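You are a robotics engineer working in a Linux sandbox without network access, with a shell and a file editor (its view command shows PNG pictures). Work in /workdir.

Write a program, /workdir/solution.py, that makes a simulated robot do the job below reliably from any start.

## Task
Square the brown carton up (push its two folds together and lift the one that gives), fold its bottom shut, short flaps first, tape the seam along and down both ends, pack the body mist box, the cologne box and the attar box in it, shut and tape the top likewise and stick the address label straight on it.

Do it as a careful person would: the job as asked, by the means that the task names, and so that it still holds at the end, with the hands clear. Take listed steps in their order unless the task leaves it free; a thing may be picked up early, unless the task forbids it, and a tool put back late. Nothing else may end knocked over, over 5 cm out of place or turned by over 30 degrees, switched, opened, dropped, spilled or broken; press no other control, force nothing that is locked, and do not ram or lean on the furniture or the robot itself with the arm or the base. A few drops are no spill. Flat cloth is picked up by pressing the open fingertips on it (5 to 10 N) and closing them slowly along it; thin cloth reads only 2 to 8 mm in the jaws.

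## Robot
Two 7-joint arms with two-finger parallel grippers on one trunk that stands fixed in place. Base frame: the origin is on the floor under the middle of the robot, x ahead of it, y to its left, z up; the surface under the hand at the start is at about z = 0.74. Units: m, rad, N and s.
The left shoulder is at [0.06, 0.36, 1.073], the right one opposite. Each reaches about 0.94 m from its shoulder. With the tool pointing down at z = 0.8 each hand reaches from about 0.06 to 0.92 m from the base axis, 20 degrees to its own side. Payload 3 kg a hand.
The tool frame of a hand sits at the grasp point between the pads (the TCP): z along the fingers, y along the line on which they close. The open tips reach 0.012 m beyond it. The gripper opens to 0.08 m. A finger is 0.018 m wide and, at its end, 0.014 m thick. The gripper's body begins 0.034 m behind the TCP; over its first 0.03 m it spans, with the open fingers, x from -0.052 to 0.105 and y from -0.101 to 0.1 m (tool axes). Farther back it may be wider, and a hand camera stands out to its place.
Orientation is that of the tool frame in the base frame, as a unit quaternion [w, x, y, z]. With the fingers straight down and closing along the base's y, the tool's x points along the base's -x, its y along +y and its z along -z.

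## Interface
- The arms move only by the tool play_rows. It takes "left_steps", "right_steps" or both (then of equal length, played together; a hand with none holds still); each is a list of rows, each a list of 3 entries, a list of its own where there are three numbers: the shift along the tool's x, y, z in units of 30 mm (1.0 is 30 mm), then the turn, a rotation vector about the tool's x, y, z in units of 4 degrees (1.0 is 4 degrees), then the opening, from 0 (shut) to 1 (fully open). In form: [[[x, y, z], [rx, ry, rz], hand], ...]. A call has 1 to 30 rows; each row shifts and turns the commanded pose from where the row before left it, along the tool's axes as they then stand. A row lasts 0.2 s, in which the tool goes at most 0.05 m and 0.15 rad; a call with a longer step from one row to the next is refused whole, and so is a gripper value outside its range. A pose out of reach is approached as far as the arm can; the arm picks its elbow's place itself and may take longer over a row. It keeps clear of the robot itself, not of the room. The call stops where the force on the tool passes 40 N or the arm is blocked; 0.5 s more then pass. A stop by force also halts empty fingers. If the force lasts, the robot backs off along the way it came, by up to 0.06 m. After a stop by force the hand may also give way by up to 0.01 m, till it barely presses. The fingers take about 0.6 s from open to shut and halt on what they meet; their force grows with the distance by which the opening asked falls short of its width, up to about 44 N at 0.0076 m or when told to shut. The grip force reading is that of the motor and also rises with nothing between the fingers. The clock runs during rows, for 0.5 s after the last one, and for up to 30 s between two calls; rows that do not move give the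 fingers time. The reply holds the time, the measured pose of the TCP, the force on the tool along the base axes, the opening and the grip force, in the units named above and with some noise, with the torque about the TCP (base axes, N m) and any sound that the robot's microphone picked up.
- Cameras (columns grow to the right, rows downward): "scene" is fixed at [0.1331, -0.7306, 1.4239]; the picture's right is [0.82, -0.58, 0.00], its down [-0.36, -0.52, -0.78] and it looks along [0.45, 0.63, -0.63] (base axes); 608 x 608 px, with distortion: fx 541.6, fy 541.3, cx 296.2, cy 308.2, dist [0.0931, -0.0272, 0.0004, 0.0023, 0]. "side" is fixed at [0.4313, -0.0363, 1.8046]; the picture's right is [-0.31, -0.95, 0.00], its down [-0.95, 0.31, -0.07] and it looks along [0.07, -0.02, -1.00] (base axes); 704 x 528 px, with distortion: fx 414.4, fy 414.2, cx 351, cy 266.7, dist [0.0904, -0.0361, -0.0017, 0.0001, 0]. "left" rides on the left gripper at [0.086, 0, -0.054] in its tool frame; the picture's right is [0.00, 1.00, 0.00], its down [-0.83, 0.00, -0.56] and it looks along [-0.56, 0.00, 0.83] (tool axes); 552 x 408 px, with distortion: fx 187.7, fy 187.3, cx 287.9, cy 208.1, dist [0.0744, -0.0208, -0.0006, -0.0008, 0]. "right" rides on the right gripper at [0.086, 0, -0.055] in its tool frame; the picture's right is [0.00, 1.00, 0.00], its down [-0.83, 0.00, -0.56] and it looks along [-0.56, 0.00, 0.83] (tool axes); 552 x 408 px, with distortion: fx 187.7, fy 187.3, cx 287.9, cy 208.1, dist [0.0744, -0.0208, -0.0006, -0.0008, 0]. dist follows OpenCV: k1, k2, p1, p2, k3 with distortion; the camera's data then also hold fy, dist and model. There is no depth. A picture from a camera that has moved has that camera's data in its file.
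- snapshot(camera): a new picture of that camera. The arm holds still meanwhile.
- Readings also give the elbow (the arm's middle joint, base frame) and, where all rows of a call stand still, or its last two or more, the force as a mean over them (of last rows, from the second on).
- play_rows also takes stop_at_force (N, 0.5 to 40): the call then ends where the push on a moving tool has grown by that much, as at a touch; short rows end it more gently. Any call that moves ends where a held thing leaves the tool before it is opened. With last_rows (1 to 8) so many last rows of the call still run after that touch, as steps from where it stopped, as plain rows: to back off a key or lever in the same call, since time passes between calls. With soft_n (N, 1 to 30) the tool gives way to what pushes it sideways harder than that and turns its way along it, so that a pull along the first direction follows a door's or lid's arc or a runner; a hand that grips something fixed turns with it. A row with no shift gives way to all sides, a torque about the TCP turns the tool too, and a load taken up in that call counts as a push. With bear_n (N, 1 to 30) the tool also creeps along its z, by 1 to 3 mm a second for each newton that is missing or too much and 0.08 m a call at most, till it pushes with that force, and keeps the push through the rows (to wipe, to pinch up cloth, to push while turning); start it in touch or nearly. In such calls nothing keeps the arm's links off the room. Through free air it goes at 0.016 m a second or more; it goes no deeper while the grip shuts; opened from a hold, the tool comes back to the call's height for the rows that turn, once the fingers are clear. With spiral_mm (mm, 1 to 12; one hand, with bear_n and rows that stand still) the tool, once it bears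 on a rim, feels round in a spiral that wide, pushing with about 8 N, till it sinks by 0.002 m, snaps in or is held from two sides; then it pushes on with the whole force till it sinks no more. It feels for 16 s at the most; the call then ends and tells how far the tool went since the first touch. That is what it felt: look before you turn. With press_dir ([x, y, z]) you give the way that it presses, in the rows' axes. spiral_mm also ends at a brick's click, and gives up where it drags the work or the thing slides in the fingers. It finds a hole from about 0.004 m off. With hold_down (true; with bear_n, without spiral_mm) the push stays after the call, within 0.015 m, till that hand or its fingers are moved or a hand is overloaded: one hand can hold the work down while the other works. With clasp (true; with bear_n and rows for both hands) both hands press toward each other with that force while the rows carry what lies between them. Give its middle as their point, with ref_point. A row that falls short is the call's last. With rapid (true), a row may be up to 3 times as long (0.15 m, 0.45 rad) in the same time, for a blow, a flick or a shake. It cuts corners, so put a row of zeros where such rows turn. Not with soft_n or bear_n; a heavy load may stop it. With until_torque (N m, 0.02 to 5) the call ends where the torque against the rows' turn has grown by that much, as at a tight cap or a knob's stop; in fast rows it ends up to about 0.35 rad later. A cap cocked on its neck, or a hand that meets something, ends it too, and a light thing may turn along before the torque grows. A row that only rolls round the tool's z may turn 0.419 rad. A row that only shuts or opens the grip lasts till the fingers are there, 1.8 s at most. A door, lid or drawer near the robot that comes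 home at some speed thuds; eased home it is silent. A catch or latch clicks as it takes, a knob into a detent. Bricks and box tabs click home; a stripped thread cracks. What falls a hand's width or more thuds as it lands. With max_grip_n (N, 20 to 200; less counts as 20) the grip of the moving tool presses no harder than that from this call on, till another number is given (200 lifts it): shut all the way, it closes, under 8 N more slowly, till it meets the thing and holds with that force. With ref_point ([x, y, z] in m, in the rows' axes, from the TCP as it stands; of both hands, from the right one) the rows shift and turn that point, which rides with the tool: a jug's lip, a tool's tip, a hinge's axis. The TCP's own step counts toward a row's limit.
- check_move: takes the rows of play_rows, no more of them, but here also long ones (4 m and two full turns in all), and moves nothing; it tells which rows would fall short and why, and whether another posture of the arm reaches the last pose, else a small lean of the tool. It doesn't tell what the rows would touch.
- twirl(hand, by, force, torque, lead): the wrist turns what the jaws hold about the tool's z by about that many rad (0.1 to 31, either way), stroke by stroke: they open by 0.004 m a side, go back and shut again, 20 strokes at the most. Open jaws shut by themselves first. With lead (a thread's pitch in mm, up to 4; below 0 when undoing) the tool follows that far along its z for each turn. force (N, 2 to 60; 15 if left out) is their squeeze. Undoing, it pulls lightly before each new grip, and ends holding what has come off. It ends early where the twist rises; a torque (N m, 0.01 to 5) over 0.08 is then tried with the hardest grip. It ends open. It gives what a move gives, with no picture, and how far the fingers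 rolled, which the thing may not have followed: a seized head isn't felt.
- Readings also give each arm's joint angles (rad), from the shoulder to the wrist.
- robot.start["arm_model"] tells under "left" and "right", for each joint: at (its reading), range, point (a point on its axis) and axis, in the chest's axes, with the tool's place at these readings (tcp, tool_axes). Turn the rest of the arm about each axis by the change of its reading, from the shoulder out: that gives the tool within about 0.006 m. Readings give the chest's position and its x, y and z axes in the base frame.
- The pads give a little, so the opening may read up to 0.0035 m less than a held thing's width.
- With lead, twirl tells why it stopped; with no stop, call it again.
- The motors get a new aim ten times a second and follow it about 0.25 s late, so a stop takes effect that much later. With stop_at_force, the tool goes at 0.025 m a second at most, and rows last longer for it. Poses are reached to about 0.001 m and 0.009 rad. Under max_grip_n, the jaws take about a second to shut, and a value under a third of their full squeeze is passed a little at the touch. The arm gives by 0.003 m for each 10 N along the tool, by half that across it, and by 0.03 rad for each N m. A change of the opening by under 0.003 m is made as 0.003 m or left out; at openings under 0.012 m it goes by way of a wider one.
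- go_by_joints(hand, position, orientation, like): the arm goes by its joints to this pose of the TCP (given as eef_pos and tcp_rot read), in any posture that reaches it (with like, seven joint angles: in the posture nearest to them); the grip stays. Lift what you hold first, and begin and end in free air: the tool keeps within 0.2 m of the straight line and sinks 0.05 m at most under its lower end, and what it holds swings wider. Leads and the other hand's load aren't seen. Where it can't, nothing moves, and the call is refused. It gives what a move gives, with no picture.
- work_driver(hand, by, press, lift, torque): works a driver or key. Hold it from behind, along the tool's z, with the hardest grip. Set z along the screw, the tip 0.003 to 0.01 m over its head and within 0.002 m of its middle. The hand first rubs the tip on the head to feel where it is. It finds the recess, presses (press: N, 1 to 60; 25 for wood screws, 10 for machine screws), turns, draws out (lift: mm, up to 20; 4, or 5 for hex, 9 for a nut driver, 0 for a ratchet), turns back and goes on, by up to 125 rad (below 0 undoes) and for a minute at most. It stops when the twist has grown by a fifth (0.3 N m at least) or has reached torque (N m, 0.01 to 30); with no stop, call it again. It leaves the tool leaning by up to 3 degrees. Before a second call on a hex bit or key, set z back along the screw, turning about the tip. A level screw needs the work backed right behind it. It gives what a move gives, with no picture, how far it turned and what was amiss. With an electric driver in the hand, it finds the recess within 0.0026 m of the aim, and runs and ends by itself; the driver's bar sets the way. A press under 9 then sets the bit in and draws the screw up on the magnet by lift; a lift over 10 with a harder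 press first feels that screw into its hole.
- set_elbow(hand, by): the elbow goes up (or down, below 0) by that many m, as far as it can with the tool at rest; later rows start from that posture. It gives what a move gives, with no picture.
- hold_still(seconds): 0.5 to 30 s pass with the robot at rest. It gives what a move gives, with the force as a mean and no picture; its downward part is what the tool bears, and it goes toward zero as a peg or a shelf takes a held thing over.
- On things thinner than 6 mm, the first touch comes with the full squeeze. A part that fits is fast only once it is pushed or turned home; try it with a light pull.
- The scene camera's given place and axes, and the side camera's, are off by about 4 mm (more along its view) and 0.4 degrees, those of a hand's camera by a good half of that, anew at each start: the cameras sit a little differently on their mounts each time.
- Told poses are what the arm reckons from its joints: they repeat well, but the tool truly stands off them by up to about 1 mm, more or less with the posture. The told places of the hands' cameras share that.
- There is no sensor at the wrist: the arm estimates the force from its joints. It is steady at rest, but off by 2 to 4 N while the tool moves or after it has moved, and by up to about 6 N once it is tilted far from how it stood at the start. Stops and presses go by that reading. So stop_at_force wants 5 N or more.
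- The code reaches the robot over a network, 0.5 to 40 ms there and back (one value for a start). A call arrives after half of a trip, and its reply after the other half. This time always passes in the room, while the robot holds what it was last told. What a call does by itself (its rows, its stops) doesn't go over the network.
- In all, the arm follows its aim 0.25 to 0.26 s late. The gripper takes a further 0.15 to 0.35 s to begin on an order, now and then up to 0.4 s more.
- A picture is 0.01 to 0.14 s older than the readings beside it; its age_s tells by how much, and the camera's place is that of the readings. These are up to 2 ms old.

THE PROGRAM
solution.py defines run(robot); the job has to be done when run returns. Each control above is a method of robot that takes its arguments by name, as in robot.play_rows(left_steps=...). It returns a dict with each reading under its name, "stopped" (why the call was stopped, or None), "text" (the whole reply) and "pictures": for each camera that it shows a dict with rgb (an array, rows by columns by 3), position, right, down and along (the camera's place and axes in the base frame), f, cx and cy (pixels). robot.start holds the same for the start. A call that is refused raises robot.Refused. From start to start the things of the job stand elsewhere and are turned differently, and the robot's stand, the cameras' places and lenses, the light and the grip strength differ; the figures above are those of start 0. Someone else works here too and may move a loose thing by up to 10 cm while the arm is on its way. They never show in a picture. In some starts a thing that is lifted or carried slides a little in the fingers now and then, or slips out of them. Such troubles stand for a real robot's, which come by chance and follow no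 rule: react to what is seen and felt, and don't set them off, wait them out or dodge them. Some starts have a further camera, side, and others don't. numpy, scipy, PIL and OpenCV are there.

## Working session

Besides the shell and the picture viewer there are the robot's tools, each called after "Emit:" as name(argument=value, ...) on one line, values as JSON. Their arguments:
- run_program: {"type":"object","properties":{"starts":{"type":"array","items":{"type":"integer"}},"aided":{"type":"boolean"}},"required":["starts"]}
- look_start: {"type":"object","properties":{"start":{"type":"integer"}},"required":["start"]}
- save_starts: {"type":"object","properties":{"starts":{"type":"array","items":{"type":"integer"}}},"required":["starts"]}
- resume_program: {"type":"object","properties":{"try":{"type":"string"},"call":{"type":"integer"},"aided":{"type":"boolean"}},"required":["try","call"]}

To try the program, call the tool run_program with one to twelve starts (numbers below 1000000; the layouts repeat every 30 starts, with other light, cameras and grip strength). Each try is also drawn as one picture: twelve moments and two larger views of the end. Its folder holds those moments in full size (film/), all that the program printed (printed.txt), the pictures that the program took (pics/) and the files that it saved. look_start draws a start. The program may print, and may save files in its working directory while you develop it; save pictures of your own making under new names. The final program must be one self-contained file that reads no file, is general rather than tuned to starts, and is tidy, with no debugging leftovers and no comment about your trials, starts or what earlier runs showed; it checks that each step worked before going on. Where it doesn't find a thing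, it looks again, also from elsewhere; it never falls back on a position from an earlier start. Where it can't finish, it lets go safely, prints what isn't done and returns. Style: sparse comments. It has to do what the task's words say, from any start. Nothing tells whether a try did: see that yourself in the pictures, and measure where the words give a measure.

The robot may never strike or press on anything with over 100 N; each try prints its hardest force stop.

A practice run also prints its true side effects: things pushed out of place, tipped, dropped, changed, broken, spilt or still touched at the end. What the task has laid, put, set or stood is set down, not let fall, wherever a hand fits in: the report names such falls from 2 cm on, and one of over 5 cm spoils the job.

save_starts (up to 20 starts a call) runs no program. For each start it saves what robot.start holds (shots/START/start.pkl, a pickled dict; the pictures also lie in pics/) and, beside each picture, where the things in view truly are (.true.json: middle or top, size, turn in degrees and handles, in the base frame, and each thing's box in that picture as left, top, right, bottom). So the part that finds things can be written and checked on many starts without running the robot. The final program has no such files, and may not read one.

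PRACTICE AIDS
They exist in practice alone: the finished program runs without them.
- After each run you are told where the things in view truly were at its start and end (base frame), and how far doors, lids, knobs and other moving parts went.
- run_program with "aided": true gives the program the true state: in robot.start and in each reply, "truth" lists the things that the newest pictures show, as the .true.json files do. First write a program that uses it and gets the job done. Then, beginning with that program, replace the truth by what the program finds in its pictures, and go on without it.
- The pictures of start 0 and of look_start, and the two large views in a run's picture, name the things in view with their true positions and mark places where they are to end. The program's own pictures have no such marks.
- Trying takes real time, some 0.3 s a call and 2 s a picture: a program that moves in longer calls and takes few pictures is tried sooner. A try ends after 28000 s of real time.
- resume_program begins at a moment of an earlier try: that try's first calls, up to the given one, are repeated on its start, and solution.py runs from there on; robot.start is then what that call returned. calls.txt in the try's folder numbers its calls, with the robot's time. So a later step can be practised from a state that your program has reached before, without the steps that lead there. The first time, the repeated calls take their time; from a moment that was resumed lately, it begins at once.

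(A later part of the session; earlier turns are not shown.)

```bash
cd /workdir && ls && wc -l src/*.py && cat mk.sh t.sh g.sh l.sh e.sh py.sh
```

```text
__pycache__
bak
dry.sh
ds.sh
e.sh
g.sh
l.sh
mk.sh
old
pics
py.sh
runs
shots
solution.py
src
start0
t.sh
tmp
tools
v.sh
  126 src/a_base.py
  104 src/b_kin.py
  183 src/c_arms.py
  115 src/dev.py
  175 src/e_poses.py
  187 src/f_cam.py
   79 src/g_looks.py
  255 src/h_scene.py
   51 src/i_keys.py
  647 src/j_job.py
 1922 total
#!/bin/bash
# mk.sh "py settings" [rundir step] : dev build; prints the call number to resume from
cd /workdir; cat src/[a-w]_*.py src/dev.py > solution.py; echo "$1" >> solution.py
if [ -n "$2" ]; then python3 - <<F
import zlib,base64,pickle,glob
d=glob.glob('runs/$2*')[0]; b=open(f'{d}/state{$3:02d}.z','rb').read(); print(d,'call',pickle.loads(zlib.decompress(b))['n']); open('solution.py','a').write(f'_RESUME={base64.b64encode(b)!r}\n')
F
fi
python3 -m py_compile solution.py
#!/bin/bash
# troubles of a run
cd /workdir; W=400 ./l.sh '^!|== done' $1 | grep -vE "^!#[0-9]+ (put\.|pack ).*force on the tool changed|^!#[0-9]+ [a-z_./J]+ [LR][^a-z]*(w[0-9]* *)?([LR][^a-z]*(w[0-9]* *)?)?hardest" | sed -E "s/hand out of reach, approached as far as the arm can/OOR/; s/; the comma.*(one|far a?|as far) +\|/ |/; s/stopped in row [0-9]+ \((left|right) hand\): //; s/the held thing left the tool(; the comman?)?/SLIP/" | cut -c1-${W:-150}
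#!/bin/bash
d=$(ls -d /workdir/runs/${1}* | tail -1); sed -n "/${2:-DROPPED}/,\$p" $d/log.txt | grep -E "gun=|@|^!" | sed -E "s/L\[[^]]*\] F\[[^]]*\] w[0-9.]* //; s/'name.*centre'//; s/'size[^]]*\]//; s/ s0\.[0-9]+ [0-9. s]*\(/ (/; s/.find_lost//; s/ t=[0-9.]+//; s/'foot.*//; s/(\.[0-9]{3})[0-9]/\1/g" | cut -c1-150
#!/bin/bash
# l.sh [regex] [run prefix] : log lines (default: steps, vision, troubles)
cd /workdir; r=${2:-$(ls runs | tail -1 | cut -c1-3)}
for d in runs/$r*; do echo "--- $d"; grep -E "${1:-^[=@!]}" $d/log.txt | sed -E 's/([LR])\[[^]]*\] F/\1/g; s/ w0\.0[78][0-9]*//g; s/ w0\.0/ w/g; s/ t=[0-9.]*//' | cut -c1-${W:-190}; done
#!/bin/bash
cd /workdir; (cat tools/rep.py; cat) | python3
#!/bin/bash
# py.sh < script : runs with tools/lib loaded
cd /workdir; rm -f tmp/a.png; (echo "import sys; sys.path.insert(0,'/workdir/tools'); exec(open('/workdir/tools/lib.py').read())"; cat) > tmp/t.py; python3 tmp/t.py
```

```bash
cd /workdir && cat src/j_job.py
```

```text
# ---------------------------------------------------------------- the job

def need(condition, trouble):
    if not condition:
        raise Failed(trouble)


def hands(pair):
    return dict(zip(HANDS, pair))


class Roller:
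    """Leads the gun's roller over the carton with a steady push, and learns from the push where both truly are.

    The push twists the gun in the fingers. Weak fingers are pried apart by that, and then bear more, like a soft spring.
    """

    def __init__(self, arms, carton):
        self.arms, self.carton = arms, carton
        self.offsets, self.doubt = np.zeros(3), np.diag([0.004, 0.003, 0.003]) ** 2
        self.point, self.idle, self.slack = UP_FIRST_END[0], None, None
        self.strength = 0.024 * arms.squeeze(R)

    @staticmethod
    def effect(slope):
        """How the roller's offset along and across the gun, and the carton's along the seam, move the one on the other."""
        return vec((cos(slope), sin(slope), -1), (0, 0, 0), (sin(slope), -cos(slope), 0))

    @staticmethod
    def lever(point):
        return 0.179 * sin(point[3] + 10 - point[2])

    def twist(self, point, force):
        return force * self.lever(point) - 0.28 * cos(point[3] - 10)

    def give(self, point):
        return 0.00025 + 0.033 * self.lever(point) ** 2

    def hand(self, point, force=0.0, clear=0.0):
        """The pose to ask for, so that arm and fingers, yielding to the force, have the roller at the point."""
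        t, twist = rolling(*point, 0.00025 * force - clear), self.twist(point, force)
        pry = math.copysign(0.44 * math.log(max(1, abs(twist) / self.strength)), twist)
        bend = turn(Y, deg(0.033 * force * self.lever(point) + pry), t[:3, 3])
        return self.carton @ pose(-self.effect(point[3]) @ self.offsets) @ bend @ t

    def learn(self, point, excess):
        row = vec(cos(point[2]), 0, sin(point[2])) @ self.effect(point[3])
        gain = self.doubt @ row / (row @ self.doubt @ row + (0.0004 + self.give(point)) ** 2)
        self.offsets += gain * excess
        self.doubt += 0.0006 ** 2 * np.eye(3) - np.outer(gain, row @ self.doubt)

    def lag(self, point):
        roller = apply(self.carton @ rolling(*point) @ inv(GUN_GRIP), ROLLER)
        return roller - apply(self.arms.measured(R) @ inv(self.arms.aim[R]), roller)

    def hop(self, points):
        """Goes without pressing, as round an edge where the roller would catch, and notes the readings in free air."""
        self.arms.move(right=[self.hand(point, clear=clear) for *point, clear in points], speed=0.03, spin=0.25, rest=2)
        self.idle, self.slack = self.arms.force(R), self.lag(points[-1][:4])

    def press(self, point, force):
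        """Returns the push: from the force reading, and on a long lever rather from how far the roller lags."""
        arms, give, self.point = self.arms, self.give(point), point
        arms.move(right=self.hand(point, force), speed=0.03, spin=0.25, rest=2)
        need(arms.width(R) > 0.015, "the tape gun slipped out of the fingers")
        push = np.average([self.idle - arms.force(R), (self.lag(point) - self.slack) / give], 0, [0.0007 ** 2, give ** 2])
        push = push @ self.carton[:3, :3] @ vec(cos(point[2]), 0, sin(point[2]))
        self.learn(point, (push - force) * give - 0.001 * (push < 1.5))
        return push

    def touch(self, point):
        need(any(self.press(point, 2.5) > 1.5 for _ in range(10)), "the roller did not meet the carton")

    def force(self, point):
        """Enough for the tape to stick, and more where the fingers bear it."""
        return max([5] + [force for force in range(6, 11) if abs(self.twist(point, force)) < 0.85 * self.strength])

    def roll(self, points):
        """The tape is heard to rip off its roll as long as it sticks."""
        more, stuck = 1.0, False
        for point in points:
            force = self.force(point)
            while self.press(point, more * force) < force * (0.8 if "rip" in self.arms.heard else 1.1):
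                more *= 1.08
                need(more < 1.7, "the roller lost the carton")
            stuck, self.arms.heard = stuck or "rip" in self.arms.heard, ""
        need(stuck, "the tape did not stick")

    def cut(self):
        for point in CUTTING:
            self.press(point, 5)
            if self.arms.heard.endswith("snap"):
                return
        raise Failed("the tape was not cut")

    def leave(self):
        self.arms.move(right=[self.hand(self.point, clear=clear) for clear in (0.005, 0.035)], speed=0.05, spin=0.3)


class Job:
    """Each step can be begun anew after a failure."""

    def __init__(self, robot):
        self.arms = Arms(robot)
        self.scene = Scene(self.arms)
        self.loose, self.loads, self.homes, self.lost = list(BOXES), {}, {}, []
        self.stands, self.rooms = {}, {}
        self.middle, self.upright, self.aloft = None, False, False

    def steps(self):
        return [("finding the things", self.look), ("squaring the carton up", self.erect),
                ("folding the short bottom flaps", self.fold_short), ("shutting and taping the bottom", self.shut),
                ("turning the carton over", self.turn_over), ("opening the top", self.splay),
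                *(("packing the " + name, functools.partial(self.pack, name)) for name in BOXES),
                ("folding the short top flaps", self.fold_short), ("shutting and taping the top", self.shut),
                ("sticking the label on", self.stick_label)]

    def attempt(self, step, tries=6):
        for left in reversed(range(tries)):
            try:
                return step()
            except Failed:
                self.let_go()
                if not left or self.loads:
                    raise

    def let_go(self):
        for _ in range(4):
            with contextlib.suppress(Failed):
                try:
                    return self.put_down()
                finally:
                    self.back_off()

    def put_down(self):
        arms = self.arms
        if self.aloft:
            drop = min(arms.aim[h][2, 3] for h in HANDS) - TABLE - 0.105
            arms.feel(6, **{h: above(arms.aim[h], -drop) for h in HANDS})
            self.aloft = False
        arms.move(**arms.aim, rest=4)
        for hand, (name, width, _) in list(self.loads.items()):
            if arms.width(hand) < width - 0.007:
                self.lost.append(self.loads.pop(hand)[0])
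            else:
                arms.rise(hand, level=TABLE + 0.25 if name in BOXES else 1.15)
                self.put(hand, self.homes[name])

    def back_off(self):
        arms = self.arms
        for hand in HANDS:
            if arms.width(hand) < 0.03 and hand not in self.loads:
                arms.grip([hand], 0.05)
        arms.feel(15, **{h: arms.aim[h] @ shift(z=-0.04) for h in HANDS})
        for hand in R, L:
            try:
                arms.rest(hand)
            except Failed:
                arms.unwind(hand, freely=arms.aim[hand][2, 3] > TABLE + 0.1)
                raise

    # ------------------------------------------------------------ room to work

    def look(self):
        scene = self.scene
        scene.survey([GUN, "label", "leaflet", "flat carton", *BOXES])
        self.middle = flat_pose(max(0.53, scene.near + 0.12), 0, TABLE + 0.26, -90)
        for stage, beside in ("bottom", None), ("erect", "bottom"), ("pack", None), ("top", "pack"), ("turned", "pack"):
            rim, yaws, keys, body = STAGES[stage]
            near = self.stands.get(beside, self.middle)
            stand = scene.best_stand(rim, yaws, lambda frames: self.fitness(stage, frames) - detours(near, frames))
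            way = scene.way(stand, near, carton_shape(rim)) if beside else stand
            self.stands[stage] = stand
            self.rooms[stage] = np.vstack([room_for(stand, keys), moved(stand, body), moved(way, carton_shape(rim))])
        del self.rooms["top"]

    def fitness(self, stage, frames):
        """How well the stage can be worked with the carton in each frame, and the gun and the label be taken."""
        scene, chain = self.scene, self.arms.chains[R]
        scores = [scene.rate(frames, *STAGES[stage][2:])]
        if stage in ("bottom", "top"):
            at_gun = balls(chain.links(chain.postures(scene.places[GUN] @ GUN_GRIP)[0])[0], GIRTH / 2)
            scores.append([clearance(at_gun, [(t @ ON_SEAM, (0.06, 0.1, 0.25))]) / 0.03 for t in frames])
        if stage == "top":
            at_label = moved(scene.places["label"] @ vec(shift(0.05), pose()) @ LABEL_GRIP, hand_shape(0.04))
            scores.append([clearance(at_label, carton_blocks(t, SPLAYED)[:1]) / 0.02 for t in frames])
        return np.min(scores, 0)

    def settle(self, stage):
        """Carries the open carton by its long flaps, just over the table, to where the stage is worked."""
        arms, scene, goal = self.arms, self.scene, self.stands[stage]
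        for _ in range(4):
            scene.measure_carton()
            self.make_room()
            if alike(scene.carton, goal, 0.012, 4) or np.abs(scene.flaps[2:]).max() > 28:
                return
            way = scene.way(scene.carton, goal, carton_shape(goal[2, 3]))
            arms.reach(*scene.carton @ pinching(0.035), grip=0.07)
            need(not arms.feel(8, **hands(scene.carton @ pinching(0))), "the fingers came down on the carton")
            arms.grip(HANDS, 0, 20)
            need(min(map(arms.width, HANDS)) > 0.001, "the fingers missed the flaps")
            arms.both([t @ pinching(0.008) for t in way] + [goal @ pinching(0)], speed=0.08, spin=0.5, rest=1)
            arms.grip(HANDS, 0.06)
            scene.carton, scene.flaps[2:] = goal, 0
        raise Failed("the carton could not be carried to its place")

    def make_room(self):
        for _ in range(6):
            if not self.attempt(self.park):
                return

    def park(self):
        """Moves aside a box that is in the way, or that the hand could not take for packing. False if there is none."""
        scene = self.scene
        self.find_lost()
        room, later = np.vstack(list(self.rooms.values())), carton_blocks(self.stands["pack"], SPLAYED)
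        todo = [name for name in self.loose if clearance(room, [(scene.places[name] @ shift(z=BOX[2]), BOX)]) < 0.015
                or self.best_grip(name, PACKING_GRIPS, scene.blocks(name, "flat carton") + later)[0] < 0.4]
        if todo:
            near = [n for n in self.loose if any(gap(scene.places[n], scene.places[k])[0] < 0.17 for k in todo)]
            name = max(near, key=lambda n: min(0.5, self.best_grip(n, PARKING_GRIPS)[0]) + 0.45 * (n in todo))
            grip = self.take_box(name, PARKING_GRIPS)
            place = above(scene.parking(name, grip, room, later), scene.places[name][2, 3] - TABLE)
            self.put(L, place)
        return bool(todo)

    # ------------------------------------------------------------ taking and putting

    def find_lost(self):
        if self.lost:
            self.scene.survey(self.lost)
            self.arms.rest(*HANDS)
            if GUN in self.lost:
                self.fetch_gun()
            self.lost = []

    def fetch_gun(self):
        """Brings the fallen gun back to its place, in more than one go if it has to be turned over or round."""
        arms, scene, home = self.arms, self.scene, self.homes[GUN]
        for _ in range(5):
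            place, blocks = scene.places[GUN], scene.around(GUN)
            if np.less(gap(place, home), (0.04, 0.25)).all():
                return
            goals = [home @ turn(Z, yaw) for yaw in (0, 30, -30, 60, -60, 90)]
            goals.sort(key=lambda goal: clearance(moved([goal, goal @ shift(0.17 * (place[2, 2] < 0))], GUN_SHAPE), blocks) < 0)
            grip, *way = max((fetching(place, goal, camera) for goal in goals for camera in (-X, X)),
                             key=lambda way: min(0.5, *scene.rate(way, AT_GUN, blocks=blocks)))
            arms.reach(right=above(grip, 0.05), grip=0.08)
            if self.grasp(R, grip, 0.07, (0.017, 0.036), 200 if place[2, 2] > -0.5 else 20):
                try:
                    arms.move(right=at_height(grip, way[0][2, 3]), speed=0.08)
                    arms.travel(right=way[0])
                    arms.move(right=way[:-1], speed=0.06)
                finally:
                    if arms.width(R) > 0.015:
                        arms.feel(15, right=at_height(arms.aim[R], way[-1][2, 3]))
                    arms.grip([R], 0.08)
            scene.survey([GUN], [R])
        raise Failed("the fallen tape gun could not be brought back")

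    def hover(self, name, hands_at):
        """Goes over a thing, and follows it until a look from there agrees with the look before."""
        scene = self.scene
        for _ in range(5):
            place = scene.places[name]
            goals = {h: self.arms.chains[h].within_reach([t])[0] for h, t in hands_at(place).items()}
            close = all(gap(t, self.arms.aim[h])[0] < 0.03 for h, t in goals.items())
            self.arms.reach(**goals, level=0 if close else HIGH, grip=0.08)
            if not scene.see(name, scene.shoot(*goals), within=0.13):
                scene.survey([name], list(goals))
            elif alike(place, scene.places[name], 0.008, 6):
                return scene.places[name]
        raise Failed(f"the {name} was not found where it was")

    def best_grip(self, name, grips, blocks=None):
        frames = self.scene.places[name] @ grips
        scores = self.scene.rate(frames, AT_BOX, blocks=blocks or self.scene.around(name))
        best = (np.minimum(scores, 0.7) - 0.004 * np.arange(len(grips)) + 0.05 * (frames[:, 1, 0] - frames[:, 0, 0])).argmax()
        return scores[best], grips[best]

    def grasp(self, hand, goal, opening, widths, force):
        """From over the goal, feels down to it and shuts. Goes up again unless the fingers then hold such a width."""
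        arms = self.arms
        arms.move(**{hand: above(goal, 0.035)}, speed=0.05, grip=opening, rest=1)
        if not arms.feel(9, **{hand: goal}):
            arms.grip([hand], max(0, widths[0] - 0.02), force)
            if widths[0] < arms.width(hand) < widths[1]:
                return True
            arms.grip([hand], opening)
        arms.move(**{hand: above(goal, 0.05)}, speed=0.05)
        return False

    def take(self, hand, name, choose_grip, *fingers):
        """Lifts a thing, after a last look from just over it. Returns the grip."""
        arms = self.arms
        for _ in range(5):
            place = self.hover(name, lambda at: {hand: above(at @ choose_grip(), 0.14)})
            grip = choose_grip()
            arms.move(**{hand: above(place @ grip, 0.05)}, speed=0.15)
            if self.scene.still_there(name, hand) and self.grasp(hand, place @ grip, *fingers):
                self.loads[hand] = name, arms.width(hand), grip
                self.homes.setdefault(name, place)
                arms.move(**{hand: lifting(place, grip, arms.squeeze(hand))}, speed=0.04, spin=0.5)
< truncated lines 306-365 >
... = np.vstack([room_for(goal, SQUEEZING), moved(start if goal is start else way, FLAT_SHAPE)])
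            before = arms.last["clock"]
            self.make_room()
            if goal is start:
                return start if arms.last["clock"] == before else self.look_at_flat()
            options = [shift(y=y) @ turn(Z, yaw) for yaw, y in grid((0, 20, -20, 35, -35), (0, 0.02, -0.02, 0.04, -0.04))
                       if abs(y) + 0.115 * abs(sin(yaw)) < 0.076]
            option = max(options, key=lambda t: min(0.7, scene.rate(way[::4] @ t, DRAGGING).min()))
            over = hands(start @ option @ dragging(0.02))
            arms.reach(**over, grip=0.07, level=TABLE + 0.15)
            arms.press(over, {L: -Z, R: -Z}, 8, 0.0003, first=0.009)
            hold = inv(start) @ vec(arms.aim[L], arms.aim[R])
            arms.both([t @ hold for t in way[1:]], speed=0.06, spin=0.4, rest=1)
            scene.places["flat carton"] = goal
        raise Failed("the flat carton could not be slid clear")

    def squeeze(self):
        """Pushes the flat carton's folds together and lifts the right one."""
        arms, scene = self.arms, self.scene
        flat = self.lay_out()
        arms.reach(*above(flat @ at_folds(0.014), 0.05), level=TABLE + 0.15)
        need(scene.between_hands(flat), "the flat carton was not where it had been")
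        arms.both(above(flat @ at_folds(0.014), 0.02), speed=0.05, grip=0.05)
        need(not arms.feel(12, **hands(above(flat @ at_folds(0.014), 0.003))), "the fingers came down on something")
        arms.both([flat @ at_folds(0.007), flat @ at_folds(0)], speed=0.012, rest=2)
        arms.both(flat @ lifting_fold(5), speed=0.012)
        arms.both([flat @ lifting_fold(angle) for angle in range(10, 26, 5)], speed=0.04, rest=2)
        need((arms.force(R) - arms.force(L)) @ flat[:3, 0] > 9, "the fold did not come up")
        return flat

    def erect(self):
        arms, scene = self.arms, self.scene
        if scene.carton is not None:
            return
        flat = self.squeeze()
        ends = [apply(t, (-0.009, 0, TIP)) for t in lifting_fold(25)]
        slope = deg(math.asin(unit(ends[1] - ends[0])[2]))
        low = flat @ pose((ends[0] + ends[1]) / 2, rot(Y, -slope))
        frames = [above(low, z) for z in (0.025, 0.05, 0.075)]
        frames += [blend(frames[-1], self.middle, min(1, f)) for f in np.arange(1, 16) / 5]
        angles = np.interp(range(18), (0, 7, 10, 17), (28, 38, 55, 100))
        tilts = [(np.interp(a, (25, 55, 100), (8 - slope, 20, 90)), np.interp(a, (25, 55, 100), (20 + slope, 30, 90))) for a in angles]
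        self.aloft = True
        arms.both([frame @ between_folds(a, tilt) for frame, a, tilt in zip(frames, angles, tilts)] + [
            self.middle @ between_folds(OVERBEND)], speed=0.08, spin=0.5)
        line = self.stands["erect"] @ FOLD_LINE
        frames = [self.middle @ turn(X, -roll) for roll in range(10, 91, 10)]
        frames += [blend(frames[-1], above(line, 0.1), f) for f in (0.25, 0.5, 0.75, 1)] + [above(line, 0.02)]
        arms.both([frame @ between_folds(OVERBEND) for frame in frames], speed=0.08, spin=0.5)
        arms.both([line @ between_folds(OVERBEND), line @ between_folds(60, gap_width=0.02)], speed=0.04)
        scene.carton, self.aloft = self.stands["erect"], False
        del scene.places["flat carton"], self.rooms["flat"]
        self.withdraw(turn(X, -90) @ between_folds(90, gap_width=0.1))

    def withdraw(self, pair):
        """Level hands turn down again only where they point across their forearms, lest a wrist lock."""
        self.arms.reach(*above(self.middle, 0.11) @ pair, level=TABLE + 0.37)
        self.arms.rest(*HANDS)

    # ------------------------------------------------------------ folding and taping

    def fold_short(self):
        scene = self.scene
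        for _ in range(4):
            scene.measure_carton()
            if scene.flaps[:2].min() < 62:
                self.push_short()
            elif scene.flaps[2:].min() < -25:
                self.raise_long()
            else:
                return
        raise Failed("the flaps did not stay folded")

    def push_short(self):
        """Bends the short flaps well past shut, since they spring back, and leaves along their arc."""
        arms, scene = self.arms, self.scene
        way = [(-0.02, 0.045), (0.028, 0.032), (0.028, 0), (0.024, -0.02 if self.upright else -0.024),
               (0.04, -0.014), (0.042, 0.004), (0.035, 0.03), (0.02, 0.1)]
        way = [scene.carton @ pushing(*point, tilt=20 * self.upright)
               for point in [(-0.08, 0.02), (-0.06, 0.02), (-0.045, 0.028)] * self.upright + way]
        arms.reach(*way[0], grip=0.08)
        arms.both(way[1:-4], speed=0.04, rest=10)
        arms.both(way[-4:], speed=0.05)
        scene.flaps[:2], scene.skew = 80, 0.0

    def raise_long(self):
        arms, scene = self.arms, self.scene
        arms.reach(*scene.carton @ raising(-65), grip=0.06)
        arms.both([scene.carton @ raising(angle) for angle in range(-55, 16, 10)], speed=0.04, rest=10)
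        arms.both([scene.carton @ raising(angle) for angle in (0, -15, -30, -45)], speed=0.06)
        scene.flaps[2:] = -10

    def shut(self):
        arms, scene = self.arms, self.scene
        self.settle("top" if self.upright else "bottom")
        if scene.flaps[2:].min() < 40:
            self.fold_long()
            scene.measure_carton()
        arms.rest(R)
        on_seam = scene.carton @ ON_SEAM
        arms.reach(above(on_seam, 0.055), level=on_seam[2, 3] + 0.1, grip=0.08)
        arms.play({L: [(above(on_seam, z), np.interp(z, (0.005, 0.045), (0.045, 0.08))) for z in np.linspace(0.05, 0, 13)]})
        self.hold(on_seam, 20)
        scene.flaps[:] = 90
        scene.measure_carton([R])
        self.tape()
        need(scene.is_taped(), "the tape does not lie along the seam and down both ends")
        arms.rest(*HANDS)

    def fold_long(self):
        """Pushes one long flap after the other shut by its edge; they spring back half way."""
        arms, scene = self.arms, self.scene
        carton = scene.carton

        def edge(out, first, last):
            return [carton @ on_edge(out, angle) for angle in np.linspace(first, last, 2 + int(abs(last - first) / 12))]

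        near, far = np.where(scene.flaps[2:] > 20, scene.flaps[2:], np.minimum(scene.flaps[2:], 0)) - 12
        arms.reach(carton @ ON_SHORT_FLAPS, carton @ shift(y=0.05, z=0.03) @ on_edge(Y, far), grip=0.08)
        arms.move(right=carton @ on_edge(Y, far), speed=0.08)
        arms.move(right=edge(Y, far, 56), speed=0.035, rest=1)
        arms.move([above(arms.aim[L], 0.03), carton @ OVER_NEAR_FLAP], speed=0.1)
        arms.reach(carton @ shift(y=-0.02) @ on_edge(-Y, near), level=carton[2, 3] + 0.1)
        arms.move(right=edge(Y, 56, 88), speed=0.035)
        arms.move(edge(-Y, near, 28), speed=0.035, rest=2)
        arms.move(right=edge(Y, 88, 40) + [carton @ shift(y=0.06, z=0.05) @ on_edge(Y, 40)], speed=0.08)
        arms.move(edge(-Y, 28, 88), speed=0.035, rest=15)
        arms.move(edge(-Y, 88, 40), speed=0.08)
        scene.flaps[2:] = 50

    def hold(self, start, force):
        """The left hand, which already bears on the flaps, goes down until it holds the carton with that force."""
        for depth in np.arange(0.002, 0.0125, 0.0015):
            self.arms.move(above(start, -depth), speed=0.02, rest=2)
            if self.arms.force(L)[2] > force - 3:
                return
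        raise Failed("the hand did not come down on the flaps")

    def tape(self):
        arms, carton = self.arms, self.scene.carton
        self.take(R, GUN, lambda: GUN_GRIP, 0.06, (0.017, 0.027), 200)
        roller = Roller(arms, carton)
        arms.reach(right=roller.hand(UP_FIRST_END[0], clear=0.025), level=carton[2, 3] + 0.24)
        self.check_load(R)
        try:
            self.roll_tape(roller)
        finally:
            self.homes[GUN] = self.homes[GUN] @ shift(-np.clip(roller.offsets[0], -0.02, 0.02))
            roller.leave()
        arms.move(above(arms.aim[L], 0.1), above(arms.aim[R], 0.1), speed=0.12)
        arms.move(right=carton @ rolling(0, 0.1, -90, -105), speed=0.15)
        self.put(R, self.homes[GUN])

    def roll_tape(self, roller):
        """The left hand holds the carton all along, and steps off the seam when the roller has the flaps."""
        arms, carton = self.arms, self.scene.carton
        arms.heard = ""
        roller.hop([(*UP_FIRST_END[0], 0.012)])
        roller.touch(UP_FIRST_END[0])
        roller.roll(UP_FIRST_END)
        roller.hop(ROUND_FIRST_EDGE)
        roller.roll(ONTO_SEAM)
        arms.move(above(arms.aim[L], 0.04), speed=0.05)
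        arms.travel(carton @ shift(0, -0.01, 0.04) @ BESIDE_SEAM, grip=0.08)
        arms.move([above(carton @ BESIDE_SEAM, 0.015), carton @ BESIDE_SEAM], speed=0.05)
        self.hold(carton @ BESIDE_SEAM, 16)
        roller.roll(ALONG_SEAM)
        roller.hop(ROUND_SECOND_EDGE)
        roller.touch(DOWN_SECOND_END[0])
        roller.roll(DOWN_SECOND_END)
        roller.cut()

    # ------------------------------------------------------------ packing

    def turn_over(self):
        arms, scene = self.arms, self.scene
        if self.upright:
            return
        scene.measure_carton()
        start = scene.carton @ DIAGONAL
        end = self.stands["turned"] @ TURNED_DIAGONAL
        arms.reach(*above(self.middle, 0.11) @ clasping(0.1, 76), grip=0.036)
        arms.reach(*start @ clasping(0.025, 76))
        depth = arms.press(hands(start @ clasping(0.006, 76)), {L: start[:3, 0], R: -start[:3, 0]}, 10, 0.0004, first=0.006)
        width = 0.006 - (depth[L] + depth[R]) / 2
        frames = [blend(above(start, 0.11), self.middle, f) for f in np.linspace(0, 1, 5)]
        frames += [self.middle @ turn(X, -spin) for spin in range(20, 181, 20)]
        frames += [blend(frames[-1], above(end, 0.11), f) for f in (0.25, 0.5, 0.75, 1)]
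        self.aloft = True
        arms.both([above(start, 0.043) @ clasping(width, 76), *(frame @ clasping(width, 90) for frame in frames),
                   above(end, 0.025) @ clasping(width, 104)], speed=0.08, spin=0.55)
        arms.both(end @ clasping(width, 104), speed=0.025, rest=2)
        arms.both(above(end, 0.002) @ clasping(0.025, 104), speed=0.04)
        scene.carton, scene.flaps[:], self.upright, self.aloft = self.stands["turned"], 0, True, False
        del self.rooms["bottom"]
        self.withdraw(turn(X, 180) @ clasping(0.1, 104))

    def splay(self):
        """Bends the top flaps out of the hand's way."""
        arms, scene = self.arms, self.scene
        self.settle("pack")
        for axis, most in (Y, -80), (X, -98):
            arms.reach(*scene.carton @ splaying(axis, 16), grip=0.04, level=TABLE + 0.25)
            arms.both([scene.carton @ splaying(axis, angle) for angle in np.linspace(0, most, 9)], speed=0.04, rest=5)
            arms.both([scene.carton @ splaying(axis, angle) for angle in np.linspace(most, 0.35 * most, 4)], speed=0.06)
        scene.flaps[:] = SPLAYED
        scene.measure_carton()
        need((scene.flaps - SPLAYED).max() < 18, "the top flaps did not stay open")
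        self.rooms = {"pack": moved(scene.carton, SPLAYED_SHAPE)}
        arms.rest(*HANDS)

    def pack(self, name):
        arms, scene = self.arms, self.scene
        if name not in self.lost or not scene.is_packed(name):
            self.find_lost()
            if self.best_grip(name, PACKING_GRIPS)[0] < 0:
                self.make_room()
            goal = scene.carton @ BOX_PLACES[-len(self.loose)]
            self.take_box(name, PACKING_GRIPS)
            self.carry(L, above(goal, 0.18))
            arms.move(above(goal, 0.05), speed=0.1)
            arms.feel(10, left=goal)
            self.check_load(L)
            arms.grip([L], arms.width(L) + 0.01)
            self.lost.append(self.loads.pop(L)[0])
            need(scene.is_packed(name), f"the {name} is not in the carton")
        self.lost.remove(name)
        self.loose.remove(name)
        del scene.places[name]

    # ------------------------------------------------------------ the label

    def take_label(self):
        arms, scene = self.arms, self.scene
        place = self.hover("label", lambda at: {R: at @ pose((0.02, -0.03, FEEDER + 0.13), axes(-Z, -Y))})
        arms.reach(right=place @ shift(0.05) @ LABEL_GRIP, grip=0.04, level=TABLE + 0.22)
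        arms.move(right=place @ LABEL_GRIP, speed=0.04, rest=1)
        arms.move(right=above(place @ LABEL_GRIP, 0.006), speed=0.006, grip=0, max_grip_n=20, rest=3)
        arms.move(right=[place @ shift(x, -0.002, z) @ LABEL_GRIP for x, z in ((0, 0.012), (0.003, 0.03), (0.008, 0.1))], speed=0.03)

    def stick_label(self):
        arms, scene = self.arms, self.scene
        scene.measure_carton()
        arms.rest(*HANDS)
        if scene.see_label(scene.carton @ LABEL_PLACE) is None:
            arms.rest(L)
            self.take_label()
            self.lay_label()
        lie = scene.see_label(scene.carton @ LABEL_PLACE)
        need(lie is not None and abs(yaw_of(lie)) < 8, "the label does not lie straight on the carton")

    def lay_label(self):
        """The right hand lays the label's free edge on, the left presses that down and then the rest."""
        arms, scene, carton = self.arms, self.scene, self.scene.carton
        arms.reach(right=carton @ labelling(0.03), level=TABLE + 0.22)
        slide = scene.see_label(arms.measured(R) @ LABEL_HELD)
        need(slide is not None, "the label is not in the fingers")
        mend = pose() if alike(slide, pose(), 0.006, 4) else LABEL_HELD @ inv(slide) @ inv(LABEL_HELD)
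        arms.travel(carton @ shift(y=-0.02, z=0.09) @ ON_LABEL, carton @ labelling(0.03) @ mend)
        arms.move(right=carton @ labelling(0.0005) @ mend, speed=0.03, rest=2)
        arms.move(above(carton @ ON_LABEL, 0.01), grip=0.03, speed=0.08)
        arms.press({L: above(carton @ ON_LABEL, 0.004)}, {L: -Z}, 5, 0.0004, first=0.003)
        arms.move(right=carton @ labelling(0.004) @ mend, grip=0.008, rest=5)
        arms.move(right=[carton @ labelling(0.002, back) @ mend for back in (0.012, 0.04)], speed=0.025)
        arms.move(above(arms.aim[L], 0.02), carton @ labelling(0.05, 0.06), speed=0.06, grip=0.04)
        for across in 0.022, 0.044, -0.004:
            over = carton @ shift(y=across, z=0.004) @ ON_LABEL
            arms.move(above(over, 0.01), speed=0.06)
            arms.press({L: over}, {L: -Z}, 8, 0.0004, first=0.003)
            arms.move(above(over, 0.01), speed=0.06)
        arms.rest(*HANDS)


def run(robot):
    job = Job(robot)
    steps = job.steps()
    for k, (_, step) in enumerate(steps):
        try:
            job.attempt(step)
        except (Failed, robot.Refused) as trouble:
            print(f"Stopped: {trouble}. Not done: " + "; ".join(name for name, _ in steps[k:]) + ".")
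            return
    job.arms.rest(*HANDS)
```

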